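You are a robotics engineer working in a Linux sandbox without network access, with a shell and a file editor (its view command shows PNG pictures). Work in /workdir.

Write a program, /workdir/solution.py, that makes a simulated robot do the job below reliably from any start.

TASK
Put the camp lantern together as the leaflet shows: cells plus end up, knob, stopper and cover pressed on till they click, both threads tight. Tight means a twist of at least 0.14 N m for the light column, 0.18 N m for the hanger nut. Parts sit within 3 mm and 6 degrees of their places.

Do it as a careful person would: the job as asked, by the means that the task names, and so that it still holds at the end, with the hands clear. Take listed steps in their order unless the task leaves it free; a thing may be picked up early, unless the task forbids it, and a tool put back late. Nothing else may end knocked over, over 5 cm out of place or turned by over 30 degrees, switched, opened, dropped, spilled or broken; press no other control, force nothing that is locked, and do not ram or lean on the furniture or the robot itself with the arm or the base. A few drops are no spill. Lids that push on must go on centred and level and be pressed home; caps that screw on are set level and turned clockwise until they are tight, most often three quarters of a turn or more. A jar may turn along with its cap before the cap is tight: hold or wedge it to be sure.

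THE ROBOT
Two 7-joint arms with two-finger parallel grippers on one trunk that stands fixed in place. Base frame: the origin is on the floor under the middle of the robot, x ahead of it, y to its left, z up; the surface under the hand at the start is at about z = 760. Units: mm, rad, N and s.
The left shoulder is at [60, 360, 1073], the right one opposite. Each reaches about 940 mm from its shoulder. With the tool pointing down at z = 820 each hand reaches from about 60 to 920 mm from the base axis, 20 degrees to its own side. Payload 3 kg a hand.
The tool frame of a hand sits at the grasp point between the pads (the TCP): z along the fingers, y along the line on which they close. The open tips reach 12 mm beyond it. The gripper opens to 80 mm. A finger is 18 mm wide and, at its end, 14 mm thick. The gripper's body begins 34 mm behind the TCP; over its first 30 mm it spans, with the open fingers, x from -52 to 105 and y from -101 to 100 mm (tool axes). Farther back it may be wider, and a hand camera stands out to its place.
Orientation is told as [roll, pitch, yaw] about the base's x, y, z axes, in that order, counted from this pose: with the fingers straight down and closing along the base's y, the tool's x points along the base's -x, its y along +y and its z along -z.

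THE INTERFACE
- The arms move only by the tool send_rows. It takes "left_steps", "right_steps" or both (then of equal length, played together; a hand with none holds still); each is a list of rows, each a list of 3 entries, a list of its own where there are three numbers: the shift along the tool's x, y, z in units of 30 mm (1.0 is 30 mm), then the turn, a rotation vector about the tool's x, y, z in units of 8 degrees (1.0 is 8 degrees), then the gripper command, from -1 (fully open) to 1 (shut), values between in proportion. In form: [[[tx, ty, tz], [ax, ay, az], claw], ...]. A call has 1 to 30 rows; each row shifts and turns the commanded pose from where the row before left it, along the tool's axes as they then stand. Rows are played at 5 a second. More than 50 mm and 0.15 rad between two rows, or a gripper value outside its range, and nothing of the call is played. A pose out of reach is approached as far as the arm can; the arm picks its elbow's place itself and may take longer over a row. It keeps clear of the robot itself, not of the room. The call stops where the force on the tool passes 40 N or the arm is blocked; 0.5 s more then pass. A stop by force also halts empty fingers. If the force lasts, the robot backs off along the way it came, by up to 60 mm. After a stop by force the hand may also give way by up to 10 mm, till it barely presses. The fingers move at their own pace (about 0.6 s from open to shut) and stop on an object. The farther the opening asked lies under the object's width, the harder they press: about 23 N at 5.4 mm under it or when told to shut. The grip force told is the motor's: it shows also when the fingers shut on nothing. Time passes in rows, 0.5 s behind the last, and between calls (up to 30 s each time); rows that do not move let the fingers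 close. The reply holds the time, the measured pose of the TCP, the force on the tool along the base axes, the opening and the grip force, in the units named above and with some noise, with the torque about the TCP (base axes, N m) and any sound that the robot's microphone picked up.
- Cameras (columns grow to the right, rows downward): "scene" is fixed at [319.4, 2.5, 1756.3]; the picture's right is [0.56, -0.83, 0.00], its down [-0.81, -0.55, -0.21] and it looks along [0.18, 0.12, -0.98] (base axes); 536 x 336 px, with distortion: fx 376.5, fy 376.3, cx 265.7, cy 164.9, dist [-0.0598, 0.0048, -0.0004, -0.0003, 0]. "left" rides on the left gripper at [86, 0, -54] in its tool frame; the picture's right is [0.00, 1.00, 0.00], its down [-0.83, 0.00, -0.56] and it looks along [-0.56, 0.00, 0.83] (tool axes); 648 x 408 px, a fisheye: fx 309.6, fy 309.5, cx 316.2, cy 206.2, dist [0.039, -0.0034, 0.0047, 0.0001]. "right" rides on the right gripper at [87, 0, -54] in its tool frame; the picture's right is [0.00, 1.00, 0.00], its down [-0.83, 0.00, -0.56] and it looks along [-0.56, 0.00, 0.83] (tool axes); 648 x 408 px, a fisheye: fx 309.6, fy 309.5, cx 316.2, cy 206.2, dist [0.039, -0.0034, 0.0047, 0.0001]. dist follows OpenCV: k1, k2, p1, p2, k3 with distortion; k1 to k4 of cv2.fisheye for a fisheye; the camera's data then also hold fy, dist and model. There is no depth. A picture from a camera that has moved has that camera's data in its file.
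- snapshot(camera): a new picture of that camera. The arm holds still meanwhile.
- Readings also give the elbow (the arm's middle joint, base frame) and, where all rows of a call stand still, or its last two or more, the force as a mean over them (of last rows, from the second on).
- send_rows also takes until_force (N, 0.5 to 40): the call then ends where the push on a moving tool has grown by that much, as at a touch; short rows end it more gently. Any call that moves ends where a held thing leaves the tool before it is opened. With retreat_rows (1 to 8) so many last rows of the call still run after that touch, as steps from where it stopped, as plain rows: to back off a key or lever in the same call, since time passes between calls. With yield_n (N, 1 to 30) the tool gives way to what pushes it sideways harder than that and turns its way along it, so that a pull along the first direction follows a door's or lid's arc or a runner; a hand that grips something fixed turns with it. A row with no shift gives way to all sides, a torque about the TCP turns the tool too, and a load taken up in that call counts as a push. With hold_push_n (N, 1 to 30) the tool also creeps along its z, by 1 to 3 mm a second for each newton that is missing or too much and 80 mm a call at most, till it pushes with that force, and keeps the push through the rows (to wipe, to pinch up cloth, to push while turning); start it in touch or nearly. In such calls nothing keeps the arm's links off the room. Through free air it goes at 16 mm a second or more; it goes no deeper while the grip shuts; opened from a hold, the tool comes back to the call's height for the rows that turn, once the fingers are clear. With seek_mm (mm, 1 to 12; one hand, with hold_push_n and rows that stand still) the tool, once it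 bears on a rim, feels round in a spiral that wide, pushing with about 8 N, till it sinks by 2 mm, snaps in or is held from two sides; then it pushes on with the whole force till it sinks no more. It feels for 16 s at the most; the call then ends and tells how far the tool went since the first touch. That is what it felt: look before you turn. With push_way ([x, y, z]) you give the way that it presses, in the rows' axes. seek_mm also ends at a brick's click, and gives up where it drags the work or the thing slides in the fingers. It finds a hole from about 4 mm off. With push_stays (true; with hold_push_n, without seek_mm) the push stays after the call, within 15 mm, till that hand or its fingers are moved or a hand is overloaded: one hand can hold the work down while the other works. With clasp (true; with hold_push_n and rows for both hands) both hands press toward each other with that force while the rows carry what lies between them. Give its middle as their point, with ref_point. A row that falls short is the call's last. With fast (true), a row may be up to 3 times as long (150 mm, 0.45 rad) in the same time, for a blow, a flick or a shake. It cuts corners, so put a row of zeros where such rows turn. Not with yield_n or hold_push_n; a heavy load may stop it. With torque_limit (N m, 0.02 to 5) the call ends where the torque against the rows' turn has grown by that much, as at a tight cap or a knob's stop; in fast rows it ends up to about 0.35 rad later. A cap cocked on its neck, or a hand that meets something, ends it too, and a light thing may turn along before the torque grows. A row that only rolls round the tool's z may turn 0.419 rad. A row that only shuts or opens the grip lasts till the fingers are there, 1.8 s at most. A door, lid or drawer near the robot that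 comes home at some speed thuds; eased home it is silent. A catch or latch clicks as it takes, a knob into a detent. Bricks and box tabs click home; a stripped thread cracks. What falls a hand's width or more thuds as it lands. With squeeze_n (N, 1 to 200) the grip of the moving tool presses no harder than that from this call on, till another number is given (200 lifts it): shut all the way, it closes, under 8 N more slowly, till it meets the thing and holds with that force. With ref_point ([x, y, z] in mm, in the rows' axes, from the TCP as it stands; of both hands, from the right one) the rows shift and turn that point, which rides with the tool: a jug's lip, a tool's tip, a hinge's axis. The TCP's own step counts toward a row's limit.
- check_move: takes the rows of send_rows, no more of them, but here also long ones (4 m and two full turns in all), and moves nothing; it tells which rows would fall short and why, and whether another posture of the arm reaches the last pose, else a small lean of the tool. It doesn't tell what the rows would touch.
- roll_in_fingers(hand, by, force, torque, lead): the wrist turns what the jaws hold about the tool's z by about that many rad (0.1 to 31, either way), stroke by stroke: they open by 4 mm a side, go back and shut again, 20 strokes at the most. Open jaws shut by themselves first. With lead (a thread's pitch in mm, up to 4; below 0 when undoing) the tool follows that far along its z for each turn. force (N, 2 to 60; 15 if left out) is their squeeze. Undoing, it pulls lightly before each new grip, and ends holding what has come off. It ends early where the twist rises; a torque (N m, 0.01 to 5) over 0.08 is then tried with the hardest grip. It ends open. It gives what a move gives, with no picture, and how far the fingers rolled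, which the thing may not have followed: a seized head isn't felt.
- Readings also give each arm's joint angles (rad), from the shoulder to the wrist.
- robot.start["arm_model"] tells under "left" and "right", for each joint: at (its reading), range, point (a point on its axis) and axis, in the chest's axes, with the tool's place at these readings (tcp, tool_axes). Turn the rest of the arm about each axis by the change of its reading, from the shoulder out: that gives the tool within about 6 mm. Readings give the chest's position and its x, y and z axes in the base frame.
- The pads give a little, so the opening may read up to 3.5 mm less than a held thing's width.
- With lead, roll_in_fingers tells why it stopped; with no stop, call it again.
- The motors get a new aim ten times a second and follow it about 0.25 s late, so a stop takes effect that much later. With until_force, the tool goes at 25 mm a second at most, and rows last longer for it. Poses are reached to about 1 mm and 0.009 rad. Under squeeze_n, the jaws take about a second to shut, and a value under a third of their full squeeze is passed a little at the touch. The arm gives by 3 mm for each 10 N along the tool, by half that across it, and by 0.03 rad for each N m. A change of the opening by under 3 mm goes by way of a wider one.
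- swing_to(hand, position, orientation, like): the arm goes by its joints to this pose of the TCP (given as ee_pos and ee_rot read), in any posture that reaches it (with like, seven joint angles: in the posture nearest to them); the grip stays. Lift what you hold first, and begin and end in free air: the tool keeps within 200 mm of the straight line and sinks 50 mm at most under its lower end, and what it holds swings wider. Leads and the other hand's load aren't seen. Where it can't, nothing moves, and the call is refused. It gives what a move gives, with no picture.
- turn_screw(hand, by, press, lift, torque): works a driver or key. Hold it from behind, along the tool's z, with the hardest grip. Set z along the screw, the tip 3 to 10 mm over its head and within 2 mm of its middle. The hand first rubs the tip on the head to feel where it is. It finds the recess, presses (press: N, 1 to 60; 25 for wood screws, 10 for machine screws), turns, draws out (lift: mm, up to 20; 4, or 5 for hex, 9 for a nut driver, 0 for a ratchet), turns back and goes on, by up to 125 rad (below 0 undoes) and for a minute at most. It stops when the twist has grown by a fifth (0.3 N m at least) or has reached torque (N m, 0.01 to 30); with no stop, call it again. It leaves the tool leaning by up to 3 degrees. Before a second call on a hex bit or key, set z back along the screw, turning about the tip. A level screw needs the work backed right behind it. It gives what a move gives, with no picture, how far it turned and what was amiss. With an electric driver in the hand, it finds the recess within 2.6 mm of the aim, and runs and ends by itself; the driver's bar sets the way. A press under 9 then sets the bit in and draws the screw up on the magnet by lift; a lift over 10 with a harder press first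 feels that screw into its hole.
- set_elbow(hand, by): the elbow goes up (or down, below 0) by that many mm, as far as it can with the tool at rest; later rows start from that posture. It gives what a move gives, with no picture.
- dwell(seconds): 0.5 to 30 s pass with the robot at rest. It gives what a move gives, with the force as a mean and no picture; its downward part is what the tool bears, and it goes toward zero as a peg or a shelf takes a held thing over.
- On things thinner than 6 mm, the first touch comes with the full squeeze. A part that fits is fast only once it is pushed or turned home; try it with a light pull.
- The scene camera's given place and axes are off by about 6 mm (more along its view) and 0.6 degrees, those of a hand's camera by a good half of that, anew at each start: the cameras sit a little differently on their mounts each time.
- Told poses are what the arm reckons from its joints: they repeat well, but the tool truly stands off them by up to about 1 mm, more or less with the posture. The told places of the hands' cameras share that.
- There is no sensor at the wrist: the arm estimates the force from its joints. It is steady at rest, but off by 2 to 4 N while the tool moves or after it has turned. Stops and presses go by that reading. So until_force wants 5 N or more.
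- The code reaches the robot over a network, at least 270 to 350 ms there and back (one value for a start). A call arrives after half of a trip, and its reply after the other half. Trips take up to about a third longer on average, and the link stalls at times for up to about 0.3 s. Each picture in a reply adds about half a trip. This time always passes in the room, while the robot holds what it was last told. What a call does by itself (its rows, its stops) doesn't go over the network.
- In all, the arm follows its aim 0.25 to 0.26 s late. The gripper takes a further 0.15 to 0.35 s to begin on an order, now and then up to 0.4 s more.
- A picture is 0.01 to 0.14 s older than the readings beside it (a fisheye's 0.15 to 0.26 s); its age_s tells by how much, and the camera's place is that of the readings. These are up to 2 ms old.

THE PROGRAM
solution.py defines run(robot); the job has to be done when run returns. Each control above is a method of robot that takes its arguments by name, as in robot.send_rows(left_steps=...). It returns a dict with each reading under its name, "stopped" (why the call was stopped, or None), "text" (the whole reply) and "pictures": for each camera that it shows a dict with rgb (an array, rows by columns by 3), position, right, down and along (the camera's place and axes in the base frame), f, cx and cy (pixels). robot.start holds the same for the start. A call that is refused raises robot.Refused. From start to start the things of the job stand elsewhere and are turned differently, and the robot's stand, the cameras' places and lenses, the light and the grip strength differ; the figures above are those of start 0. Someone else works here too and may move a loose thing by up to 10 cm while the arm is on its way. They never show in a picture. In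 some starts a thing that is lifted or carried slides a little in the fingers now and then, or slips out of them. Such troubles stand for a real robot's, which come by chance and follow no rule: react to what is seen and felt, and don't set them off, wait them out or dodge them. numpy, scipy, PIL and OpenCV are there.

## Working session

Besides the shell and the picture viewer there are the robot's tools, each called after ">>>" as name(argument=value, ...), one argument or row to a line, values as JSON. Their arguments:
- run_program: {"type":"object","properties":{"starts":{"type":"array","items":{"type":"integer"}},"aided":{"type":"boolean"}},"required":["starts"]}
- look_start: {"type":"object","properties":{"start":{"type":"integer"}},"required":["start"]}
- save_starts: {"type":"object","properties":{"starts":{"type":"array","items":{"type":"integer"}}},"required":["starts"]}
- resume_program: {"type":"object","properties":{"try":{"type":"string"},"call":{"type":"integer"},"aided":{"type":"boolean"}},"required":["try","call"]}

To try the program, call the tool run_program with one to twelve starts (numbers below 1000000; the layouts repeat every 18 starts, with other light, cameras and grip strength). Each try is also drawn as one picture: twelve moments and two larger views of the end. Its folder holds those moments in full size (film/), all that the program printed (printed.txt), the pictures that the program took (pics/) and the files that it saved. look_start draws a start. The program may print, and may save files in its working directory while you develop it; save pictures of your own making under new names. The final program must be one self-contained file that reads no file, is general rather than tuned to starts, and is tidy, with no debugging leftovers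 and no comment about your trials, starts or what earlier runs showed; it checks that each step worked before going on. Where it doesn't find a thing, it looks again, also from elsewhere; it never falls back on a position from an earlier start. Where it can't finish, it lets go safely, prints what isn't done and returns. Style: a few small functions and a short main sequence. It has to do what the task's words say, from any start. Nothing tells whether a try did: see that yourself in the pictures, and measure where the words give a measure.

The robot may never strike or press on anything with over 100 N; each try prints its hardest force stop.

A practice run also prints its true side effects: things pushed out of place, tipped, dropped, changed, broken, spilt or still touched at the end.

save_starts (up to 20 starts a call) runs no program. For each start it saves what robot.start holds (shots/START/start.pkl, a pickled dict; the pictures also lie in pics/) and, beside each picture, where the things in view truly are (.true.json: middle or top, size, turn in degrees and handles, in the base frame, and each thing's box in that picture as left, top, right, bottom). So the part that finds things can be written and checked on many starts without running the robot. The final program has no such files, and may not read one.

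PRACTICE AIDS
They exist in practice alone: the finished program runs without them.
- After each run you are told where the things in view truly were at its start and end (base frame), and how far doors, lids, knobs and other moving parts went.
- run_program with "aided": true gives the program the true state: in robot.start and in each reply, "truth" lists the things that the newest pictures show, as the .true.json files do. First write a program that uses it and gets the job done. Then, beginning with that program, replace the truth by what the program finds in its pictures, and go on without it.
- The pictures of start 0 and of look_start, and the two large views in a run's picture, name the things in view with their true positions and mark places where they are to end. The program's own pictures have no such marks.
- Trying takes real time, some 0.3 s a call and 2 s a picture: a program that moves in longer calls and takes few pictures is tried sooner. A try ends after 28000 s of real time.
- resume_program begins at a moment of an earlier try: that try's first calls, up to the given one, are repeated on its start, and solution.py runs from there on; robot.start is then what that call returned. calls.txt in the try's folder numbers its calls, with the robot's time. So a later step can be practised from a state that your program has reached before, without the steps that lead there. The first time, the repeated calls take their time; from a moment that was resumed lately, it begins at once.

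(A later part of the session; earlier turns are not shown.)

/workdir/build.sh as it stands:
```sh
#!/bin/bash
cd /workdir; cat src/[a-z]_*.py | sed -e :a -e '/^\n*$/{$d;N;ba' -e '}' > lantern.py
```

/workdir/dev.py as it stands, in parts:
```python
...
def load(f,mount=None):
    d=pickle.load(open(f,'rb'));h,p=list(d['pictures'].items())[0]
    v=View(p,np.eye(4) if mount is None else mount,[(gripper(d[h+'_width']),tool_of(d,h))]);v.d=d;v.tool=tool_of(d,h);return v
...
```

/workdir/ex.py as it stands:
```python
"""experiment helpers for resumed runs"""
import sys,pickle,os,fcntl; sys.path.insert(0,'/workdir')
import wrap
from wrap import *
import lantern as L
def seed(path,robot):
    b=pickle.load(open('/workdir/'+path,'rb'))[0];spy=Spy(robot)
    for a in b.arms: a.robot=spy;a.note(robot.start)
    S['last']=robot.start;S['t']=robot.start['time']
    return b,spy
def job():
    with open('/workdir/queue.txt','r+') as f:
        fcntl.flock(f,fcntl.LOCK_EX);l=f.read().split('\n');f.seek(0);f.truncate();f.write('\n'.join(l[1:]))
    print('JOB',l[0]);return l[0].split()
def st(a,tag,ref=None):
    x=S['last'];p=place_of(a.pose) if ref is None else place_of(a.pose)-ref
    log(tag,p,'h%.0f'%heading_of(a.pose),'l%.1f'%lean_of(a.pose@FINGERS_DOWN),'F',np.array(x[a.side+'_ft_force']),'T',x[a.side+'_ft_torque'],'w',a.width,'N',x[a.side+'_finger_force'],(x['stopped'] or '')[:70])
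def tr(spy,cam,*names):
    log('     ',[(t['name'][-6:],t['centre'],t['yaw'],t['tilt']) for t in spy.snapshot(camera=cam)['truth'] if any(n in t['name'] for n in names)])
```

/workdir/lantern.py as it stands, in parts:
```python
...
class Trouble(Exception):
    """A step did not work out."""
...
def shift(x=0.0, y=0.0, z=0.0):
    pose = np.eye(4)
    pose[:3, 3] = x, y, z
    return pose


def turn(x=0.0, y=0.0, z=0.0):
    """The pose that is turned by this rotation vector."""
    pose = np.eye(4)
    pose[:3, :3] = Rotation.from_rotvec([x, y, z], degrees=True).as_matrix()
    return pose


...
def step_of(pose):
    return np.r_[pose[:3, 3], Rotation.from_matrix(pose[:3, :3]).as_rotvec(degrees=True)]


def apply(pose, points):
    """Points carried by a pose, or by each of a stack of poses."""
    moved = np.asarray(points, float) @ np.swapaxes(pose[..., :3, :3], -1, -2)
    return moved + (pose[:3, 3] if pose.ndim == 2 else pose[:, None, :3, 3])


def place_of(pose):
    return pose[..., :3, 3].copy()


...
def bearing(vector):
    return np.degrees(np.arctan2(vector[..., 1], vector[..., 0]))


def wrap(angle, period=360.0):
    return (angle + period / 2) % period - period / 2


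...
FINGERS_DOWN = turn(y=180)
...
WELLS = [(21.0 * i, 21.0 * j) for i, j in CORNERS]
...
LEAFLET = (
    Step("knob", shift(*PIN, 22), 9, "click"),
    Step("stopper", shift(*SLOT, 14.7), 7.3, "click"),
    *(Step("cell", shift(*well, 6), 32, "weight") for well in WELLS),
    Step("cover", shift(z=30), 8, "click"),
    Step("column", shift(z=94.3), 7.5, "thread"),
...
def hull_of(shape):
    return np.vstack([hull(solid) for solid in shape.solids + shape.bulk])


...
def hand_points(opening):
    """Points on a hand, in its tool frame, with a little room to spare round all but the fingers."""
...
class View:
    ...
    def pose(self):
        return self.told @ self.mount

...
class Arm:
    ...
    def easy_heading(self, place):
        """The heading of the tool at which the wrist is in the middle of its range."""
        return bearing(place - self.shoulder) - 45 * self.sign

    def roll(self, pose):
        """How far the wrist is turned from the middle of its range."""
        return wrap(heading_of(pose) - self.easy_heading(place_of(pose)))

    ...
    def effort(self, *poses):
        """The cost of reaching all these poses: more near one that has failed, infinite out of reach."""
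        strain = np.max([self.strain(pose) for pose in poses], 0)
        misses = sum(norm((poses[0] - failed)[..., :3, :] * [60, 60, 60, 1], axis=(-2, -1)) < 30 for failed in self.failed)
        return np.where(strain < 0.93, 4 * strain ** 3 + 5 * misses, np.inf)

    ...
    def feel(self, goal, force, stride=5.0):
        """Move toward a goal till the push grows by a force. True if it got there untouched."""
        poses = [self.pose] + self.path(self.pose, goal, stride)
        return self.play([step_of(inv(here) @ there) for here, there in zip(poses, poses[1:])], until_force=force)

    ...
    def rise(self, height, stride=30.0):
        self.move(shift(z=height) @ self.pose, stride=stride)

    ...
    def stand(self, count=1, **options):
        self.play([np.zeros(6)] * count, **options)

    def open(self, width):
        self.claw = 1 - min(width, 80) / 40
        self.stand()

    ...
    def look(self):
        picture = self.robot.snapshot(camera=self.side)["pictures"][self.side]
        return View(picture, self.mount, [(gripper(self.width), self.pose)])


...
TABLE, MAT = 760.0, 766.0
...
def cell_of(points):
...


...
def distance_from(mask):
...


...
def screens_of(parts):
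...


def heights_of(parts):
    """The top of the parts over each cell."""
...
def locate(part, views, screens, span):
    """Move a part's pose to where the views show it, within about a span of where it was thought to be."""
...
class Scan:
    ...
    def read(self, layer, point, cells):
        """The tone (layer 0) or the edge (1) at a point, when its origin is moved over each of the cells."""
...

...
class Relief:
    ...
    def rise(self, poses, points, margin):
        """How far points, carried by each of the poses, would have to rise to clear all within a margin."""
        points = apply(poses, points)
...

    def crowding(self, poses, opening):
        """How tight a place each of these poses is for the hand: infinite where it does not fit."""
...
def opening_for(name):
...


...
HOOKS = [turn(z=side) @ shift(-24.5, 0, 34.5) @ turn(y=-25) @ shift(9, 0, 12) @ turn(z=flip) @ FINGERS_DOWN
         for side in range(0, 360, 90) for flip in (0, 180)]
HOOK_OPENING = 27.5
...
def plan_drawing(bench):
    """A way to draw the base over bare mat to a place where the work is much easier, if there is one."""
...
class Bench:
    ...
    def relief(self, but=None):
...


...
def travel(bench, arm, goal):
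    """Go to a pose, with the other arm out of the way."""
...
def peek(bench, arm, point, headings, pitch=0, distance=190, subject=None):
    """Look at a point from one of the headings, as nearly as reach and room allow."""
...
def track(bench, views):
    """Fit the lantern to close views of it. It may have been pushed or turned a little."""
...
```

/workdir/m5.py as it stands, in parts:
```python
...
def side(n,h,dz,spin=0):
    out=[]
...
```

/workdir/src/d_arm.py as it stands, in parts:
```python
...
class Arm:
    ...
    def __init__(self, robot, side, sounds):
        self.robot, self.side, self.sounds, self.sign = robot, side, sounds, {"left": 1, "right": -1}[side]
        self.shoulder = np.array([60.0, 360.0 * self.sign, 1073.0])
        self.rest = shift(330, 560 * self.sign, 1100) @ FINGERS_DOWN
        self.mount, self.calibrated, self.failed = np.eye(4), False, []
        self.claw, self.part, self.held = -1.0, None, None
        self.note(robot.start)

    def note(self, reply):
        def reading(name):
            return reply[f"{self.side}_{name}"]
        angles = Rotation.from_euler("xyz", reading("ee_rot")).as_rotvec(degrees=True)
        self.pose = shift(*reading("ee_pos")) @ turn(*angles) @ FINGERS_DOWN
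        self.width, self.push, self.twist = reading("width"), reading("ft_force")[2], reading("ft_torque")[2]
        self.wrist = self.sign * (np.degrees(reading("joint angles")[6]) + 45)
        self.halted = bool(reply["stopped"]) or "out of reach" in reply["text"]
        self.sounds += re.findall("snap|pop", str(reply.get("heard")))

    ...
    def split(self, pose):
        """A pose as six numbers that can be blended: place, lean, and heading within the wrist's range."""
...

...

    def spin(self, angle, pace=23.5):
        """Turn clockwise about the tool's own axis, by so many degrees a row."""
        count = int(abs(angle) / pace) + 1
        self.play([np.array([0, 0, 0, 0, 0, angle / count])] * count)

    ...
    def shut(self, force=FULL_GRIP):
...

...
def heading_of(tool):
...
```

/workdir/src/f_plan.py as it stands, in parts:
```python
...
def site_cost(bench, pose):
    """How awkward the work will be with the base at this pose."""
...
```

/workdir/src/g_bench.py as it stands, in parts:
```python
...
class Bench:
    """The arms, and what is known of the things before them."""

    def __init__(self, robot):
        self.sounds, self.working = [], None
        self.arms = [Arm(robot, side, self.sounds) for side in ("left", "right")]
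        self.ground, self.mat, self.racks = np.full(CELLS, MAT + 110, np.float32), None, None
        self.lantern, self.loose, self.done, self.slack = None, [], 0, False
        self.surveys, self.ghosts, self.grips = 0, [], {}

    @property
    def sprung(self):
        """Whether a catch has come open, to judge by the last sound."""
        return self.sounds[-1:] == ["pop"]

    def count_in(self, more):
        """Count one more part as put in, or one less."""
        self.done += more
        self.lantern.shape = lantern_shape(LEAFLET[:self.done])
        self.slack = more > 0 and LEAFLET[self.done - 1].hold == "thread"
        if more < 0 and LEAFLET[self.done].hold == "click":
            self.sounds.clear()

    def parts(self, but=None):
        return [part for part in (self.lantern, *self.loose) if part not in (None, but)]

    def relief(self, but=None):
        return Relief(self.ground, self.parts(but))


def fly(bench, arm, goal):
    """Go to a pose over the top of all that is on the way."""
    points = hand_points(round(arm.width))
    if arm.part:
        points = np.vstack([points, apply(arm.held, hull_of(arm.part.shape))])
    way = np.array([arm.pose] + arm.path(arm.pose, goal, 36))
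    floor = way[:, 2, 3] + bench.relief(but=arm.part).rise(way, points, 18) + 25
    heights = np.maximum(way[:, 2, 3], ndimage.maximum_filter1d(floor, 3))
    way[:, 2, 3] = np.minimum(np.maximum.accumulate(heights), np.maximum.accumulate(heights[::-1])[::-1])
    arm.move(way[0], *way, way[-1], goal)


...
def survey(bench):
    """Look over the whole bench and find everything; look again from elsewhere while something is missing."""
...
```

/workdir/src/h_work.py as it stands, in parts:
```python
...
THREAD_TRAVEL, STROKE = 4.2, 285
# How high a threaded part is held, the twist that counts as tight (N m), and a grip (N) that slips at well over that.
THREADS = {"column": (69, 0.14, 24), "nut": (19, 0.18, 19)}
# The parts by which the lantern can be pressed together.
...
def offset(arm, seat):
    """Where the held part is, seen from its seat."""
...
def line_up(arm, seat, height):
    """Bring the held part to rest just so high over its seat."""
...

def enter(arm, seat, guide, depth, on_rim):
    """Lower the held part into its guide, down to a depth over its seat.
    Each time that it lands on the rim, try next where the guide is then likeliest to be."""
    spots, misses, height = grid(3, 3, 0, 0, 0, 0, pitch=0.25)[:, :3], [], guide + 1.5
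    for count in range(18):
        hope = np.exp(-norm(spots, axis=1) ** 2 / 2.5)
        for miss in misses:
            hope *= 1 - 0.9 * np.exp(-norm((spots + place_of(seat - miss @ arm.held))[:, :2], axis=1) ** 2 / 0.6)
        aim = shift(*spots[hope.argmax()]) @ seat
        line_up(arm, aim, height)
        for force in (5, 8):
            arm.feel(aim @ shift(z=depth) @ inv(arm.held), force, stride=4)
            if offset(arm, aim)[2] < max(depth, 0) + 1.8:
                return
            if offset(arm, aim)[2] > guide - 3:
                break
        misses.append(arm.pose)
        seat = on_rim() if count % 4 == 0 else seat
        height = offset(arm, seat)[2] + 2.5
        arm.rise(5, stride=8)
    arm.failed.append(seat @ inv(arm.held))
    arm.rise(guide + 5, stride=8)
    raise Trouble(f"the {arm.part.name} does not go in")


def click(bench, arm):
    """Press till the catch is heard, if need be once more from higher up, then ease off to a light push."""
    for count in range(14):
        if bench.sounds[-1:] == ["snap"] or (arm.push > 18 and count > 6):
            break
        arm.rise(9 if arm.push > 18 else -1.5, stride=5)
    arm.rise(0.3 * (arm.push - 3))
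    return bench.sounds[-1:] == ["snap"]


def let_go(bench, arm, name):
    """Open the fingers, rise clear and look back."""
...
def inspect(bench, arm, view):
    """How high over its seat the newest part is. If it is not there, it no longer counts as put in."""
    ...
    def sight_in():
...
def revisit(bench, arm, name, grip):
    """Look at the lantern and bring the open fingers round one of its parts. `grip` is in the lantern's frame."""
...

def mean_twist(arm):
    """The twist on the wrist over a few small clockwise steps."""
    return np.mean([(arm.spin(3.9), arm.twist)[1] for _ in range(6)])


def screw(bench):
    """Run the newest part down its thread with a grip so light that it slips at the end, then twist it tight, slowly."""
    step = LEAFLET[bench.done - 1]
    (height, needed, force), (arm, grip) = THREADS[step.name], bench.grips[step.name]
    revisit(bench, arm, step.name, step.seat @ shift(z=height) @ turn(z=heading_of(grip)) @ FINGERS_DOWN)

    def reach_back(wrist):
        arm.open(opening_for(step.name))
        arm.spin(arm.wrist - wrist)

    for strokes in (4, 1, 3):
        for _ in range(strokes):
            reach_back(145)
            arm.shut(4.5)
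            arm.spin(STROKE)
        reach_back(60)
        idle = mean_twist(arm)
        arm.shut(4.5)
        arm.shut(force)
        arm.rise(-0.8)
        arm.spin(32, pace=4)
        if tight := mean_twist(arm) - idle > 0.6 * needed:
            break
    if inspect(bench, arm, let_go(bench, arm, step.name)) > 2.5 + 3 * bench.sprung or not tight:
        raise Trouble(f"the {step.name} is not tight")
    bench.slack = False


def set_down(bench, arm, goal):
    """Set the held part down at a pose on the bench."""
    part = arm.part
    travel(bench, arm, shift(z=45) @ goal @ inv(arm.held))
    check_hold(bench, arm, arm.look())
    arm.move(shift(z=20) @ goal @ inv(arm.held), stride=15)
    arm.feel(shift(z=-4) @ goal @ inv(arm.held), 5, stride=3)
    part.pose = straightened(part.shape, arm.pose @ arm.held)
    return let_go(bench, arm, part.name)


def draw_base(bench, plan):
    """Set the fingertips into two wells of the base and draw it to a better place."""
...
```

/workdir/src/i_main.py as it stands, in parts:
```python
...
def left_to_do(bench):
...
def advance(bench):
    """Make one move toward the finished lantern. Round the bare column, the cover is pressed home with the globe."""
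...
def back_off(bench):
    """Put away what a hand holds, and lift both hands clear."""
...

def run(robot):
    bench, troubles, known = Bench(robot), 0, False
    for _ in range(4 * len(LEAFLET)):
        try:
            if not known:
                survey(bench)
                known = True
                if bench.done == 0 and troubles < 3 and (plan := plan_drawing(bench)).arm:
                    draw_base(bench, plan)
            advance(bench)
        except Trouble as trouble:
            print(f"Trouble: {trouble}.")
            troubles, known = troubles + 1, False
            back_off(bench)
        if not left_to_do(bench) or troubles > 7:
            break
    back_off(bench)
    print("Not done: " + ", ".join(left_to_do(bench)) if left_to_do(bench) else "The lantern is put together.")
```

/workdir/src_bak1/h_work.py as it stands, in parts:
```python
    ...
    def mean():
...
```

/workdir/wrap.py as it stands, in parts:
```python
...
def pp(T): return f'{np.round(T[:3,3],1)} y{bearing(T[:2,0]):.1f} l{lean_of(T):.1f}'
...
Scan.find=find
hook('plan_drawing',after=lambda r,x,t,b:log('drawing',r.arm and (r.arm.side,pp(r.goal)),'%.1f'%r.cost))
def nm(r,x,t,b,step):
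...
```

```bash
cd /workdir && grep -A6 "drawing (" runs/03[0-5]*/printed.txt | cut -c1-210 | head -80; ls runs/035_start38/pics | sed -n 15,30p; sed -n 40,52p runs/035_start38/calls.txt | cut -c1-250
```

```text
runs/030_start12/printed.txt:[35 93s] drawing ('right', '[695.6 -42.8 765.9] y-29.9 l0.0') 7.0
runs/030_start12/printed.txt-[41 140s]   track [825.8 -43.5 766.5] y-4.8 l0.1 moved [-0.  -0.  -0.1 -0.  -0.   0. ] sup 0.87 1493 | err [ 0.4 -0.4  0.5] yaw -5.0 tilt 0
runs/030_start12/printed.txt-[47 148s]   lined [-0.4  0.2  4.7]
runs/030_start12/printed.txt-[48 150s]   feel 6 free short [-0.4  0.   0.4] F [ 0.3 -1.  -0.7]
runs/030_start12/printed.txt-[49 156s]   feel 18 free short [3.  0.3 4.5] F [6.3 0.3 9.3]
runs/030_start12/printed.txt-[52 159s]   track [704.5 -47.7 766.7] y-30.0 l0.2 moved [ 7.4 -1.9  0.7  0.1 -0.2 -0.3] sup 0.90 712 | err [ 0.5 -0.5  0.6] yaw -30.0 tilt 0
runs/030_start12/printed.txt-[52 159s] === step 0 knob: knob [ 546.4 -217.8  765.1] y0.0 l0.0 right tilt 0 -> [653.9 -91.2 788.5] y15.0 l0.2 cost 1.8 (0s)
--
runs/035_start38/printed.txt:[35 95s] drawing ('left', '[667.6 -64.7 766. ] y112.8 l0.0') 7.4
runs/035_start38/printed.txt-[40 135s]   track [759.  -30.9 766.1] y88.1 l0.2 moved [ 0.  0. -0. -0.  0. -0.] sup 0.86 
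runs/035_start38/printed.txt-[45 143s]   lined [ 0.  -0.1  5.2]
runs/035_start38/printed.txt-[46 145s]   feel 6 free short [-0.1  0.  -0.1] F [-2.   0.4 -1.2]
runs/035_start38/printed.txt-[47 150s]   feel 18 free short [ 0.1 -0.7  0.3] F [1.  0.1 0.8]
runs/035_start38/printed.txt-Trouble: the lantern is not where it was seen.
runs/035_start38/printed.txt-[71 199s] stock True 36s cpu
015_right.json
015_right.png
018_right.json
018_right.png
020_right.json
020_right.png
023_right.json
023_right.png
026_right.json
026_right.png
028_right.json
028_right.png
031_right.json
031_right.png
033_right.json
033_right.png
40 136.5 s snapshot
41 138.5 s send_rows
42 140.0 s send_rows
43 141.1 s send_rows
44 142.2 s send_rows
45 143.2 s send_rows
46 144.7 s send_rows
47 149.6 s send_rows
48 151.0 s send_rows
49 152.8 s send_rows
50 153.1 s snapshot
51 155.2 s send_rows
52 161.3 s send_rows
```

```bash
cd /workdir && rm -rf src_bak2 && cp -r src src_bak2 && python - <<'EOF'
import re
def sub(path, old, new):
    s=open(path).read(); assert s.count(old)==1,(path,old,s.count(old)); open(path,'w').write(s.replace(old,new))
h='src/h_work.py'
s=open(h).read()
a=s.index('def enter('); b=s.index('def click(')
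s=s[:a]+'''def enter(arm, sight_in, guide, depth):
    """Lower the held part into its guide, down to a depth over its seat. If it lands on the rim, feel round for the way in."""
    def above():
        return offset(arm, seat)[2] - max(depth, 0)

    for _ in range(3):
        seat = sight_in()
        line_up(arm, seat, guide + 1.5)
        arm.feel(seat @ shift(z=depth) @ inv(arm.held), 5, stride=4)
        if above() > 1.8 and offset(arm, seat)[2] < guide - 4:
            arm.feel(shift(z=depth - offset(arm, seat)[2]) @ arm.pose, 8, stride=4)
        if above() > 1.8:
            arm.stand(2, hold_push_n=6, seek_mm=4, push_way=(-arm.pose[2, :3]).tolist())
        if above() < 2.2 or arm.sounds[-1:] == ["snap"] and depth == CLICK_DEPTH:
            return
        arm.rise(guide + 5 - offset(arm, seat)[2], stride=8)
    arm.failed.append(seat @ inv(arm.held))
    raise Trouble(f"the {arm.part.name} does not go in")


'''+s[b:]
open(h,'w').write(s)
EOF
grep -n "CLICK_DEPTH\|enter(" src/*.py
```

```text
src/h_work.py:50:def enter(arm, sight_in, guide, depth):
src/h_work.py:63:        if above() < 2.2 or arm.sounds[-1:] == ["snap"] and depth == CLICK_DEPTH:
src/h_work.py:124:    enter(arm, sight_in(), step.guide, {"click": 0.5, "weight": -1.2, "thread": THREAD_TRAVEL + 0.2}[step.hold], sight_in)
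```

```bash
cd /workdir && cat > edit.py <<'EOF'
def sub(path, old, new):
    path='/workdir/src/'+path
    s=open(path).read(); assert s.count(old)==1,(path,old,s.count(old)); open(path,'w').write(s.replace(old,new))
def between(path, start, end, new):
    path='/workdir/src/'+path
    s=open(path).read(); a=s.index(start); b=s.index(end,a) if end else len(s); open(path,'w').write(s[:a]+new+s[b:])
EOF
python - <<'EOF'
from edit import *
between('h_work.py','def enter(','def click(','''def enter(bench, arm, step, sight_in):
    """Lower the held part into its guide. If it lands on the rim, feel round for the way in."""
    depth = {"click": 0.5, "weight": -1.2, "thread": THREAD_TRAVEL + 0.2}[step.hold]

    def is_in():
        return offset(arm, seat)[2] < max(depth, 0) + 1.8 or step.hold == "click" and bench.snapped

    for _ in range(3):
        seat = sight_in()
        line_up(arm, seat, step.guide + 1.5)
        for force in (5, 8):
            if arm.feel(seat @ shift(z=depth) @ inv(arm.held), force, stride=4) or is_in():
                return
        arm.stand(2, hold_push_n=6, seek_mm=4, push_way=(-arm.pose[2, :3]).tolist())
        if is_in():
            return
        arm.rise(step.guide + 5 - offset(arm, seat)[2], stride=8)
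    arm.failed.append(seat @ inv(arm.held))
    raise Trouble(f"the {arm.part.name} does not go in")


''')
sub('h_work.py','''    enter(arm, sight_in(), step.guide, {"click": 0.5, "weight": -1.2, "thread": THREAD_TRAVEL + 0.2}[step.hold], sight_in)
''','''    enter(bench, arm, step, sight_in)
''')
sub('h_work.py','''        if bench.sounds[-1:] == ["snap"] or (arm.push''','''        if bench.snapped or (arm.push''')
sub('h_work.py','''    return bench.sounds[-1:] == ["snap"]''','''    return bench.snapped''')
sub('g_bench.py','''    @property
    def sprung(self):''','''    @property
    def snapped(self):
        """Whether a catch has taken, to judge by the last sound."""
        return self.sounds[-1:] == ["snap"]

    @property
    def sprung(self):''')
between('h_work.py','def mean_twist(','def set_down(','''def mean_twist(arm):
    """The mean twist on the wrist toward the end of a slow clockwise turn."""
    arm.spin(35, pace=4)
    return np.mean([(arm.spin(2.5), arm.twist)[1] for _ in range(12)])


def screw(bench):
    """Run the newest part down its thread with a grip so light that it slips at the end, then twist it tight, slowly.
    The wrist's own drag is measured over the same turn with open fingers."""
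    step = LEAFLET[bench.done - 1]
    (height, needed, force), (arm, grip) = THREADS[step.name], bench.grips[step.name]
    revisit(bench, arm, step.name, step.seat @ shift(z=height) @ turn(z=heading_of(grip)) @ FINGERS_DOWN)

    def reach_back(wrist):
        arm.open(opening_for(step.name))
        arm.spin(arm.wrist - wrist)

    for strokes in (4, 0, 3):
        for _ in range(strokes):
            reach_back(145)
            arm.shut(4.5)
            arm.spin(STROKE)
        reach_back(95)
        idle = mean_twist(arm)
        reach_back(95)
        arm.shut(4.5)
        arm.shut(force)
        arm.rise(-1.2)
        if tight := mean_twist(arm) - idle > 0.75 * needed:
            break
    if inspect(bench, arm, let_go(bench, arm, step.name)) > 2.5 + 3 * bench.sprung or not tight:
        raise Trouble(f"the {step.name} is not tight")
    bench.slack = False


''')
sub('h_work.py','"nut": (19, 0.18, 19)','"nut": (19, 0.18, 27)')
sub('d_arm.py','''        self.note(robot.start)
''','''        self.note(robot.start)
        self.posture = self.joints
''')
sub('d_arm.py','''        self.wrist = self.sign * (np.degrees(reading("joint angles")[6]) + 45)
''','''        self.joints = list(reading("joint angles"))
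        self.wrist = self.sign * (np.degrees(self.joints[6]) + 45)
''')
sub('d_arm.py','''    def spin(self,''','''    def unwind(self):
        """If the forearm has rolled over, rise and swing back by the joints into the posture that the arm began in."""
        if abs(self.joints[4]) > 1.6:
            with suppress(Trouble):
                self.rise(self.rest[2, 3] - self.pose[2, 3])
            with suppress(self.robot.Refused):
                self.note(self.robot.swing_to(hand=self.side, position=place_of(self.rest).tolist(), orientation=[0, 0, 0],
                                              like=self.posture))

    def spin(self,''')
sub('g_bench.py','''    points = hand_points(round(arm.width))
''','''    arm.unwind()
    points = hand_points(round(arm.width))
''')
between('i_main.py','def run(robot)',None,'''def run(robot):
    bench, troubles, known = Bench(robot), [], False
    for _ in range(4 * len(LEAFLET)):
        try:
            if not known:
                survey(bench)
                known = True
                if bench.done == 0 and len(troubles) < 3 and (plan := plan_drawing(bench)).arm:
                    draw_base(bench, plan)
            advance(bench)
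        except Trouble as trouble:
            print(f"Trouble: {trouble}.")
            troubles, known = troubles + [(bench.done, str(trouble))], False
            back_off(bench)
            if len(troubles) > 11 or troubles.count(troubles[-1]) > 3:
                break
        if not left_to_do(bench):
            break
    back_off(bench)
    print("Not done: " + ", ".join(left_to_do(bench)) if left_to_do(bench) else "The lantern is put together.")
''')
EOF
./build.sh; python -c "import lantern"; python - <<'EOF'
import pickle,glob
for p in sorted(glob.glob('/workdir/shots/*/start.pkl'))[:20]:
    s=pickle.load(open(p,'rb'));print(p.split('/')[-2],s['left_joint angles'],s['right_joint angles'])
EOF
```

```text
0 [0.077, -0.091, 0.054, 2.306, 0.005, 0.927, 0.126] [0.229, 0.044, 0.079, 1.967, -0.003, 1.131, 0.311]
1 [0.082, 0.099, 0.063, 1.885, -0.007, 1.155, 0.147] [0.302, -0.209, 0.115, 2.306, 0.028, 1.044, 0.401]
10 [0.234, 0.229, 0.079, 1.874, -0.021, 1.04, 0.321] [0.047, -0.038, 0.012, 2.196, 0.002, 0.984, 0.056]
11 [0.201, -0.323, 0.147, 2.45, 0.054, 1.012, 0.311] [0.161, 0.178, 0.082, 1.775, -0.016, 1.19, 0.246]
12 [0.3, -0.227, 0.117, 2.201, 0.028, 1.166, 0.401] [0.033, -0.003, 0.023, 2.149, 0.0, 0.998, 0.058]
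13 [0.25, 0.024, 0.082, 2.091, -0.002, 1.026, 0.333] [0.155, -0.01, 0.084, 1.948, 0.002, 1.204, 0.241]
14 [0.098, -0.143, 0.058, 2.201, 0.009, 1.082, 0.152] [0.073, -0.274, 0.084, 2.33, 0.024, 1.087, 0.141]
15 [0.239, 0.066, 0.127, 2.04, -0.009, 1.037, 0.374] [0.099, -0.443, 0.106, 2.433, 0.049, 1.148, 0.175]
16 [0.213, 0.141, 0.103, 1.894, -0.016, 1.108, 0.323] [-0.049, -0.192, 0.012, 2.229, 0.003, 1.103, -0.037]
17 [0.126, -0.279, 0.108, 2.36, 0.035, 1.059, 0.213] [0.117, 0.155, 0.084, 2.012, -0.016, 0.974, 0.211]
2 [0.225, 0.08, 0.122, 1.922, -0.01, 1.14, 0.351] [0.038, -0.311, 0.007, 2.456, 0.003, 0.997, 0.044]
3 [0.082, 0.086, 0.04, 2.091, -0.003, 0.965, 0.124] [0.154, 0.236, 0.082, 1.895, -0.023, 1.009, 0.244]
4 [0.138, 0.112, 0.094, 2.04, -0.012, 0.991, 0.237] [0.113, 0.073, 0.082, 2.08, -0.007, 0.988, 0.201]
5 [0.358, -0.169, 0.101, 2.204, 0.019, 1.107, 0.449] [-0.012, -0.335, 0.026, 2.388, 0.007, 1.089, 0.009]
6 [0.056, -0.298, 0.086, 2.435, 0.03, 1.005, 0.122] [0.113, 0.18, 0.086, 1.888, -0.016, 1.073, 0.206]
7 [0.056, -0.37, 0.073, 2.433, 0.03, 1.077, 0.11] [0.293, 0.113, 0.089, 1.974, -0.012, 1.056, 0.389]
8 [0.171, 0.056, 0.087, 2.049, -0.007, 1.038, 0.262] [0.157, -0.438, 0.106, 2.456, 0.049, 1.122, 0.232]
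9 [0.241, 0.093, 0.096, 1.908, -0.01, 1.143, 0.34] [-0.04, -0.309, 0.021, 2.346, 0.007, 1.107, -0.021]
```

```bash
cd /workdir && python - <<'EOF'
from edit import *
sub('h_work.py','''            if arm.feel(seat @ shift(z=depth) @ inv(arm.held), force, stride=4) or is_in():
''','''            arm.feel(seat @ shift(z=depth) @ inv(arm.held), force, stride=4)
            if is_in():
''')
EOF
./build.sh; cat > solution.py <<'EOF'
import sys; sys.path.insert(0,'/workdir')
from ex import *
def run(robot):
    b,spy=seed('runs/035_start38/d0040_track.pkl',robot)
    a=b.arms[0];a.claw=1-HOOK_OPENING/40
    base=b.lantern
    grip=min(HOOKS,key=lambda h:norm(step_of(inv(base.pose@h)@a.pose)))
    print([norm(step_of(inv(base.pose@h)@a.pose)).round(1) for h in HOOKS]);print(a.pose)
    ref=place_of(base.pose@grip)
    st(a,'start',ref);tr(spy,'left','base')
    a.feel(shift(z=-6)@base.pose@grip,6,stride=2)
    st(a,'down',ref);tr(spy,'left','base')
    goal=shift(667.6,-64.7,base.pose[2,3])@turn(z=112.8)
    start=base.pose
    dz=a.pose[2,3]-ref[2]
    for k in range(1,11):
        g=shift(*(place_of(start)+(place_of(goal)-place_of(start))*k/10))@shift(z=dz)@turn(z=88.1+24.7*k/10)@grip
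        a.feel(g,18)
        st(a,'drag',place_of(g));tr(spy,'left','base')
EOF
```

```text
(no output)
```

>>> resume_program(
  try="035_start38",
  call=45,
  aided=true,
)

```text
start 38: the program ran to its end; ended at 167 s after 23 calls; force stops 1, the hardest at 40 N; side effects: none; picture: runs/045_start38/film.png
truly, at the start (base frame, mm): lantern base middle [775.0, -32.0, 785.0], turned 88.0 degrees; purple cell middle [772.0, 234.0, 799.0], turned 72.0 degrees; purple cell middle [792.0, 159.0, 799.0], turned -90.0 degrees; purple cell middle [792.0, 121.0, 799.0], turned -90.0 degrees; purple cell middle [734.0, -133.0, 799.0], turned -5.0 degrees; frosted globe middle [551.0, -45.0, 803.0], turned -4.0 degrees; guard rod middle [792.0, -183.0, 808.0], turned -90.0 degrees; guard rod middle [792.0, -221.0, 808.0], turned -90.0 degrees; guard rod middle [792.0, -259.0, 808.0], turned -90.0 degrees; guard rod middle [792.0, -297.0, 808.0], turned -90.0 degrees; lantern roof middle [675.0, -307.0, 778.0], turned 99.0 degrees; dimmer knob middle [723.0, -216.0, 774.0], turned -46.0 degrees; port stopper middle [543.0, -119.0, 776.0], turned -107.0 degrees; battery cover middle [672.0, 229.0, 802.0], turned 92.0 degrees; light column middle [686.0, 101.0, 813.0], turned 22.0 degrees; hanger nut middle [553.0, -245.0, 783.0], turned 178.0 degrees
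truly, at the end (base frame, mm): lantern base middle [727.0, -43.0, 785.0], turned 104.0 degrees; purple cell middle [772.0, 234.0, 799.0], turned 72.0 degrees; purple cell middle [792.0, 159.0, 799.0], turned -90.0 degrees; purple cell middle [792.0, 121.0, 799.0], turned -90.0 degrees; purple cell middle [734.0, -133.0, 799.0], turned -5.0 degrees; frosted globe middle [551.0, -45.0, 803.0], turned -4.0 degrees; guard rod middle [792.0, -183.0, 808.0], turned -90.0 degrees; guard rod middle [792.0, -221.0, 808.0], turned -90.0 degrees; guard rod middle [792.0, -259.0, 808.0], turned -90.0 degrees; guard rod middle [792.0, -297.0, 808.0], turned -90.0 degrees; lantern roof middle [675.0, -307.0, 778.0], turned 99.0 degrees; dimmer knob middle [723.0, -216.0, 774.0], turned -46.0 degrees; port stopper middle [543.0, -119.0, 776.0], turned -107.0 degrees; battery cover middle [672.0, 229.0, 802.0], turned 92.0 degrees; light column middle [686.0, 101.0, 813.0], turned 22.0 degrees; hanger nut middle [553.0, -245.0, 783.0], turned 178.0 degrees
2 146s] down [ 0.4  0.1 -0.7] h178 l25.2 F [-0.1  0.9  1. ] T [-0.03, -0.06, 0.24] w 27.5 N 0.1 stopped in row 6 (left hand): the force on the tool changed by as much
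[3 146s]       [('n base', [775.0, -32.0, 785.0], 88.0, 0)]
[4 148s]   feel 18 free short [1.8 1.4 2.7] F [3.7 1.6 1.7]
[4 148s] drag [1.8 1.4 2.7] h-179 l25.5 F [3.7 1.6 1.7] T [0.22, -0.03, -0.34] w 27.5 N 0.9 
[5 148s]       [('n base', [769.0, -32.0, 785.0], 92.0, 0)]
[6 150s]   feel 18 free short [0.9 0.7 2.5] F [2.7 5.4 8.1]
[6 150s] drag [0.9 0.7 2.5] h-177 l25.0 F [2.7 5.4 8.1] T [-0.09, -0.41, 0.04] w 27.2 N 0.0 
[7 150s]       [('n base', [759.0, -33.0, 785.0], 96.0, 0)]
[8 152s]   feel 18 free short [0.9 0.9 2.2] F [10.5  5.4 11.9]
[8 152s] drag [0.9 0.9 2.2] h-175 l25.3 F [10.5  5.4 11.9] T [-0.26, 0.41, 0.1] w 27.2 N 0.1 
[9 152s]       [('n base', [750.0, -35.0, 785.0], 100.0, 0)]
[10 154s]   feel 18 free short [2.3 2.2 2.2] F [ 8.3 11.1 14.8]
[10 154s] drag [2.3 2.2 2.2] h-172 l25.1 F [ 8.3 11.1 14.8] T [-0.08, -0.34, 0.22] w 27.2 N 0.0 
[11 154s]       [('n base', [741.0, -35.0, 787.0], 103.0, 2)]
[12 156s]   feel 18 free short [2.4 0.8 2.5] F [12.6 10.1 20. ]
[12 156s] drag [2.4 0.8 2.5] h-170 l25.2 F [12.6 10.1 20. ] T [0.04, 0.11, -0.05] w 27.2 N 0.1 
[13 156s]       [('n base', [733.0, -39.0, 790.0], 105.0, 5)]
[14 158s]   feel 18 TOUCH short [2.  1.8 4.8] F [ 0.4 -1.3 -0.1]
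[14 158s] drag [2.  1.8 4.8] h-167 l25.6 F [ 0.4 -1.3 -0.1] T [0.1, -0.2, 0.14] w 27.2 N 0.0 stopped in row 3 (left hand): the force on the tool passed its limit a
[15 158s]       [('n base', [727.0, -43.0, 785.0], 104.0, 0)]
[16 160s]   feel 18 free short [3.4 1.8 4.5] F [2.8 3.1 8.7]
[16 160s] drag [3.4 1.8 4.5] h-165 l25.3 F [2.8 3.1 8.7] T [-0.27, 0.04, 0.05] w 27.2 N 0.1 
[17 160s]       [('n base', [727.0, -43.0, 785.0], 104.0, 0)]
[18 162s]   feel 18 free short [0.2 0.5 3.7] F [ 1.6  3.8 11.6]
[18 162s] drag [0.2 0.5 3.7] h-162 l25.2 F [ 1.6  3.8 11.6] T [0.0, -0.16, 0.32] w 26.9 N 0.1 
[19 162s]       [('n base', [722.0, -44.0, 797.0], 104.0, 12)]
[20 164s]   feel 18 free short [-2.3 -1.7 -7.9] F [ 2.3 -1.   0.1]
[20 164s] drag [-2.3 -1.7 -7.9] h-160 l24.4 F [ 2.3 -1.   0.1] T [0.13, 0.32, -0.04] w 27.2 N 0.2 
[21 164s]       [('n base', [727.0, -43.0, 785.0], 104.0, 0)]
[22 166s]   feel 18 free short [-0.8 -0.1  0.7] F [ 0.8  1.2 -0.4]
[22 166s] drag [-0.8 -0.1  0.7] h-157 l24.9 F [ 0.8  1.2 -0.4] T [-0.17, 0.0, 0.16] w 27.2 N 0.0 
[23 166s]       [('n base', [727.0, -43.0, 785.0], 104.0, 0)]
```

```bash
cd /workdir && cat > solution.py <<'EOF'
import sys; sys.path.insert(0,'/workdir')
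from ex import *
def dragged(pose, well, move, n):
    way = [pose]
    for _ in range(n):
        hook = apply(way[-1], (*well, 0)); lever = hook - apply(way[-1], (0, -8, 0))
        spin = np.degrees(np.cross(lever, move / n)[2] / (lever @ lever + 62 ** 2))
        way.append(shift(*(hook + move / n)) @ turn(z=spin) @ shift(*-hook) @ way[-1])
    return np.array(way)
def run(robot):
    b,spy=seed('runs/035_start38/d0040_track.pkl',robot)
    a=b.arms[0];a.claw=1-HOOK_OPENING/40
    base=b.lantern
    a.rise(30);a.open(80)
    move=np.array([-90.,-35,0]);well=min(WELLS,key=lambda w:apply(base.pose,(*w,0))@[1,-0.1,0])
    well=max(WELLS,key=lambda w:apply(base.pose,(*w,0))@[-1,0.5,0])
    w=apply(base.pose,(*well,0));print(well,w)
    hooks=[shift(*w)@turn(z=bearing(-move))@shift(-3.5,0,34.5)@turn(y=-25)@shift(9,s*47,12)@turn(z=f)@FINGERS_DOWN for s in (1,) for f in (0,180)]
    rel=b.relief(but=base)
    print([(a.effort(h),rel.crowding(h[None],80),a.roll(h)) for h in hooks])
    hook=min(hooks,key=lambda h:abs(heading_of(h)-heading_of(a.pose)+180)%360-180 if 0 else abs(wrap_(heading_of(h)-heading_of(a.pose))))
    a.move(shift(z=35)@hook);a.move(shift(z=8)@hook,stride=10);a.move(shift(z=6)@hook,stride=10)
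    ref=place_of(hook)
    st(a,'start',ref);tr(spy,'left','base')
    a.feel(shift(z=-4)@hook,5,stride=2)
    st(a,'down',ref);tr(spy,'left','base')
    h=shift(z=1)@a.pose
    way=dragged(base.pose,well,move,5)
    for k in range(1,6):
        g=shift(*move*k/5)@h
        a.feel(g,12)
        st(a,'drag',place_of(g));tr(spy,'left','base');print('   model',apply(way[k],(0,-16,19)),bearing(way[k][:2,0]))
wrap_=L.wrap
EOF
```

```text
(no output)
```

>>> resume_program(
  try="035_start38",
  call=45,
  aided=true,
)

```text
start 38: the program ran to its end; ended at 164 s after 18 calls; force stops 0; side effects: none; picture: runs/046_start38/film.png
truly, at the start (base frame, mm): lantern base middle [775.0, -32.0, 785.0], turned 88.0 degrees; purple cell middle [772.0, 234.0, 799.0], turned 72.0 degrees; purple cell middle [792.0, 159.0, 799.0], turned -90.0 degrees; purple cell middle [792.0, 121.0, 799.0], turned -90.0 degrees; purple cell middle [734.0, -133.0, 799.0], turned -5.0 degrees; frosted globe middle [551.0, -45.0, 803.0], turned -4.0 degrees; guard rod middle [792.0, -183.0, 808.0], turned -90.0 degrees; guard rod middle [792.0, -221.0, 808.0], turned -90.0 degrees; guard rod middle [792.0, -259.0, 808.0], turned -90.0 degrees; guard rod middle [792.0, -297.0, 808.0], turned -90.0 degrees; lantern roof middle [675.0, -307.0, 778.0], turned 99.0 degrees; dimmer knob middle [723.0, -216.0, 774.0], turned -46.0 degrees; port stopper middle [543.0, -119.0, 776.0], turned -107.0 degrees; battery cover middle [672.0, 229.0, 802.0], turned 92.0 degrees; light column middle [686.0, 101.0, 813.0], turned 22.0 degrees; hanger nut middle [553.0, -245.0, 783.0], turned 178.0 degrees
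truly, at the end (base frame, mm): lantern base middle [775.0, -32.0, 785.0], turned 88.0 degrees; purple cell middle [772.0, 234.0, 799.0], turned 72.0 degrees; purple cell middle [792.0, 159.0, 799.0], turned -90.0 degrees; purple cell middle [792.0, 121.0, 799.0], turned -90.0 degrees; purple cell middle [734.0, -133.0, 799.0], turned -5.0 degrees; frosted globe middle [551.0, -45.0, 803.0], turned -4.0 degrees; guard rod middle [792.0, -183.0, 808.0], turned -90.0 degrees; guard rod middle [792.0, -221.0, 808.0], turned -90.0 degrees; guard rod middle [792.0, -259.0, 808.0], turned -90.0 degrees; guard rod middle [792.0, -297.0, 808.0], turned -90.0 degrees; lantern roof middle [675.0, -307.0, 778.0], turned 99.0 degrees; dimmer knob middle [723.0, -216.0, 774.0], turned -46.0 degrees; port stopper middle [543.0, -119.0, 776.0], turned -107.0 degrees; battery cover middle [672.0, 229.0, 802.0], turned 92.0 degrees; light column middle [686.0, 101.0, 813.0], turned 22.0 degrees; hanger nut middle [553.0, -245.0, 783.0], turned 178.0 degrees
(21.0, 21.0) [738.7  -9.2 766.1]
[(array(0.), array([inf]), np.float64(92.45766990307942)), (array(0.), array([inf]), np.float64(-87.54233009692058))]
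[5 150s] start [ 0.7 -0.9 10.6] h-159 l25.0 F [-1.3  2.4 18.9] T [0.09, 0.14, -0.11] w 79.9 N 0.0 
[6 150s]       [('n base', [775.0, -32.0, 785.0], 88.0, 0)]
[7 153s]   feel 5 TOUCH short [ 0.1 -1.2 14.2] F [0.1 0.4 0.6]
[7 153s] down [ 0.1 -1.2 10.2] h-159 l25.2 F [0.1 0.4 0.6] T [0.18, 0.14, 0.01] w 79.9 N 0.1 stopped in row 3 (left hand): the force on the tool changed by as much
[8 153s]       [('n base', [775.0, -32.0, 785.0], 88.0, 0)]
[9 155s]   feel 12 free short [ 0.2  0.2 -0.5] F [1.5 0.9 1.4]
[9 155s] drag [ 0.2  0.2 -0.5] h-159 l25.2 F [1.5 0.9 1.4] T [-0.27, 0.07, 0.14] w 79.9 N 0.1 
[10 155s]       [('n base', [775.0, -32.0, 785.0], 88.0, 0)]
   model [759.3 -34.1 785.2] 94.69062429162791
[11 157s]   feel 12 free short [-0.5 -0.2  0.3] F [ 0.5  1.4 -0.5]
[11 157s] drag [-0.5 -0.2  0.3] h-160 l25.0 F [ 0.5  1.4 -0.5] T [-0.09, 0.07, -0.17] w 79.9 N 0.1 
[12 157s]       [('n base', [775.0, -32.0, 785.0], 88.0, 0)]
   model [743.  -36.9 785.2] 100.82021957087585
[13 159s]   feel 12 free short [0.3 0.2 0. ] F [ 1.3 -0.8 -2. ]
[13 159s] drag [0.3 0.2 0. ] h-160 l25.0 F [ 1.3 -0.8 -2. ] T [0.04, -0.1, 0.07] w 79.9 N 0.1 
[14 159s]       [('n base', [775.0, -32.0, 785.0], 88.0, 0)]
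   model [726.1 -39.9 785.2] 106.41200399080888
[15 161s]   feel 12 free short [ 0.  -0.3  0.1] F [-0.8 -0.9  4.7]
[15 161s] drag [ 0.  -0.3  0.1] h-159 l25.2 F [-0.8 -0.9  4.7] T [-0.02, 0.11, 0.02] w 79.9 N 0.1 
[16 161s]       [('n base', [775.0, -32.0, 785.0], 88.0, 0)]
   model [708.8 -43.2 785.2] 111.45722569280952
[17 164s]   feel 12 free short [ 0.1 -0.1  0. ] F [-1.3 -0.6 -1.7]
[17 164s] drag [ 0.1 -0.1  0. ] h-159 l25.0 F [-1.3 -0.6 -1.7] T [0.04, -0.24, 0.22] w 79.9 N 0.0 
[18 164s]       [('n base', [775.0, -32.0, 785.0], 88.0, 0)]
   model [691.1 -46.9 785.2] 115.96794694442336
```

```bash
cd /workdir && cat t2.py | head -50 && python - <<'EOF'
from edit import *
between('f_plan.py',"# The tool's pose in the base's frame, with the edges","def site_cost(",'''# The arm, the tool's pose in the base's frame, the well that it hooks, how that is shifted, and how awkward it all is.
Drag = namedtuple("Drag", "arm hook well move cost")
# Poses of the tool, seen from a well, with the edge of one open fingertip sunk into it so that it pulls toward -x.
HOOKS = [turn(z=skew) @ shift(-3.5, 0, 34.5) @ turn(y=-25) @ shift(9, aside, 12) @ turn(z=flip) @ FINGERS_DOWN
         for skew in (0, -20, 20) for aside in (-47, 47) for flip in (0, 180)]


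def dragged(pose, well, move):
    """The poses of the base while one of its wells is drawn along a straight line. It swings after that like a trailer."""
    way = [pose]
    for _ in range(8):
        point = apply(way[-1], well)
        lever = point - apply(way[-1], (0, -8, 0))
        spin = np.degrees(np.cross(lever, move / 8)[2] / (lever @ lever + 62 ** 2))
        way.append(shift(*point + move / 8) @ turn(z=spin) @ shift(*-point) @ way[-1])
    return np.array(way)


''')
between('f_plan.py',"def plan_drawing(",None,'''def plan_drawing(bench):
    """A way to draw the base over bare mat to a place where the work is much easier, if there is one."""
    base, bottom = bench.lantern, hull_of(bench.lantern.shape) * [1, 1, 0]
    things = (np.maximum(bench.ground, heights_of(bench.loose)) > MAT + 1) | bench.racks
    room, relief = distance_from(things), bench.relief(but=base)
    needed = min(room[cell_of(apply(base.pose, bottom))].min() - 2, 12)
    best = Drag(None, None, None, None, site_cost(bench, base.pose) - 3)
    for well, length, course in product(np.c_[WELLS, np.zeros(4)], (50, 90, 130), range(-40, 41, 20)):
        move = apply(turn(z=course), (-length, 0, 0))
        way = dragged(base.pose, well, move)
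        clear = room[cell_of(apply(way, bottom))].min(1)
        on_mat = bench.mat[cell_of(apply(way[-1], bottom))].all()
        if move @ base.pose[:3, :3] @ well < 0 or clear.min() < needed or clear[-1] < 12 or not on_mat:
            continue
        site = site_cost(bench, way[-1]) + abs(wrap(bearing(way[-1, :2, 0]) - bearing(base.pose[:2, 0]))) / 30
        for hook, arm in product(HOOKS, bench.arms) if site < best.cost else ():
            tools = np.array([shift(*apply(pose, well)) @ turn(z=course) @ hook for pose in way])
            cost = site + (arm.effort(tools) + relief.crowding(tools, 80)).max() / 2 + abs(wrap(heading_of(hook), 180)) / 40
            if cost < best.cost:
                best = Drag(arm, inv(base.pose) @ tools[0], well, move, cost)
    return best
''')
between('h_work.py',"def draw_base(",None,'''def draw_base(bench, drag):
    """Set a fingertip into a well of the base and draw that to a better place."""
    arm, base = drag.arm, bench.lantern
    views = peek(bench, arm, base.middle, arm.easy_heading(base.middle) + np.array([0, 30, -30]), -12, 220)
    travel(bench, arm, shift(z=70) @ base.pose @ drag.hook)
    views.append(arm.look())
    base.pose = locate(base, views, screens_of(bench.loose), 7.5)
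    track(bench, views)
    arm.held = inv(drag.hook)
    arm.move(shift(z=14) @ base.pose @ drag.hook, stride=25)
    line_up(arm, base.pose, 7)
    arm.feel(shift(z=-3) @ base.pose @ drag.hook, 5, stride=2)
    start = shift(z=0.7) @ arm.pose
    if offset(arm, base.pose)[2] < 2:
        arm.feel(shift(*drag.move) @ start, 12)
    base.pose = dragged(base.pose, drag.well, place_of(arm.pose - start) * [1, 1, 0])[-1]
    arm.rise(80)
    track(bench, [arm.look()])


''')
EOF
./build.sh; cat > t11.py <<'EOF'
import sys,pickle,time; sys.path.insert(0,'/workdir')
exec(open('t2.py').read().split('for ')[0]) if 0 else None
EOF
```

```text
from dev import *
import time
for s in map(int,sys.argv[1:]):
    b=fake_bench(s);t0=time.time();o=[];P=b.lantern.pose
    c0=site_cost(b,P);p=plan_drawing(b)
    o.append(f'site {c0:.0f}')
    if p.arm: o.append(f'DRAW {p.arm.side[0]} {(p.goal-P)[:2,3].round()} {wrap(bearing(p.goal[:2,0])-bearing(P[:2,0])):.0f} ->{p.cost:.0f} roll {p.arm.roll(P@p.grip):.0f} ({time.time()-t0:.0f}s)');b.lantern.pose=p.goal
    for _ in range(30):
        if b.done==len(LEAFLET): break
        step=LEAFLET[b.done]
        try: plan=next_move(b,step)
        except Trouble as e:
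            o.append(step.name.upper()+'!');b.loose.remove([q for q in b.loose if q.name==step.name][0]);b.done+=1;b.lantern.shape=lantern_shape(LEAFLET[:b.done]);continue
        t=lean_of(plan.grip@FINGERS_DOWN);b.working=plan.arm
        if norm(place_of(plan.goal)-place_of(b.lantern.pose@step.seat))<1:
            b.loose.remove(plan.part);b.done+=1;b.lantern.shape=lantern_shape(LEAFLET[:b.done])
            if t>1 or plan.cost>6: o.append(f'{step.name}:{plan.arm.side[0]}{t:.0f}({plan.cost:.0f})')
        else:
            o.append(f'[{plan.part.name}->{plan.goal[:2,3].round()} lean {lean_of(plan.goal):.0f} {plan.arm.side[0]}{t:.0f}({plan.cost:.0f})]');plan.part.pose=straightened(plan.part.shape,plan.goal)
    print(s-18,place_of(P)[:2].round(),round(bearing(P[:2,0])),' '.join(o),'%.0fs'%(time.time()-t0),flush=True)
```

```bash
cd /workdir && rm t11.py && python - <<'EOF'
s=open('t2.py').read()
a=s.index("    if p.arm: o.append(f'DRAW");b=s.index("    for _ in range(30)")
s=s[:a]+"""    if p.arm:
        G=dragged(P,p.well,p.move)[-1];o.append(f'DRAW {p.arm.side[0]} {p.move[:2].round()} {wrap(bearing(G[:2,0])-bearing(P[:2,0])):.0f} ->{p.cost:.0f} roll {p.arm.roll(P@p.hook):.0f} ({time.time()-t0:.0f}s)');b.lantern.pose=G
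"""+s[b:]
open('t2.py','w').write(s)
s=open('wrap.py').read()
s=s.replace("r.arm and (r.arm.side,pp(r.goal))","r.arm and (r.arm.side,r.well,r.move,pp(dragged(b.lantern.pose,r.well,r.move)[-1]))")
open('wrap.py','w').write(s)
EOF
nproc; (for s in 20 23 24 29 30 32 33 18 19 21 22 25 26 27 28 31 34 35; do echo $s; done) | xargs -P 4 -n 1 python t2.py 2>&1 | sort -n
```

```text
2
0 [528.  55.] 82 site 13 knob:r20(6) [column->[ 355. -193.] lean 0 r0(15)] stopper:l30(11) 4s
1 [677.  52.] 117 site 7 rod:l30(7) 2s
2 [758. -30.] 88 site 20 DRAW r [-50.   0.] -10 ->10 roll 93 (1s) knob:r20(6) [globe->[ 565. -328.] lean 0 r0(12)] stopper:r10(8) cell:l10(3) cell:l10(4) rod:r10(4) 3s
3 [599. 111.] 8 site 4 [cell->[ 452. -104.] lean 90 l90(11)] [cell->[ 419. -104.] lean 0 l48(6)] 8s
4 [679. 102.] 85 site 7 knob:l10(5) rod:r10(6) 3s
5 [782. -53.] 159 site 47 DRAW l [-130.    0.] 26 ->5 roll 71 (1s) 3s
6 [666. 107.] 73 site 20 DRAW r [-69.  58.] 6 ->5 roll 56 (1s) stopper:l10(5) 2s
7 [603. 108.] -172 site 7 stopper:l10(5) 2s
8 [572.  32.] 6 site 6 stopper:r10(5) 2s
9 [707. -16.] -37 site 7 [stopper->[445. -10.] lean 0 r20(9)] rod:r10(4) rod:l10(5) 5s
10 [708.  -3.] -91 site 7 stopper:l10(5) rod:r10(5) 3s
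11 [751.  66.] -66 site 9 DRAW l [-47.  17.] 4 ->5 roll 52 (1s) rod:l10(6) rod:l20(6) roof:r10(3) 3s
12 [825. -43.] -5 site 46 DRAW r [-130.    0.] -14 ->8 roll 96 (1s) knob:r10(4) stopper:r10(6) cell:l10(4) 3s
13 [657.  30.] -99 site 5 2s
14 [616.  -4.] 79 site 15 DRAW r [-38.  32.] -17 ->5 roll 85 (1s) stopper:r10(5) 2s
15 [617.  22.] 76 site 9 DRAW r [-47.  17.] -12 ->5 roll 78 (1s) [cell->[538. 288.] lean 90 l75(11)] [cell->[418.  -5.] lean 0 l48(6)] 8s
16 [652.   0.] -90 site 6 stopper:r20(7) 2s
17 [678.  68.] -67 site 4 [globe->[586. 256.] lean 0 l0(7)] rod:l10(4) 2s
```

```bash
cd /workdir && cp lantern.py solution.py && python -m pyflakes solution.py 2>&1 | head
```

```text
python3.13: No module named pyflakes
```

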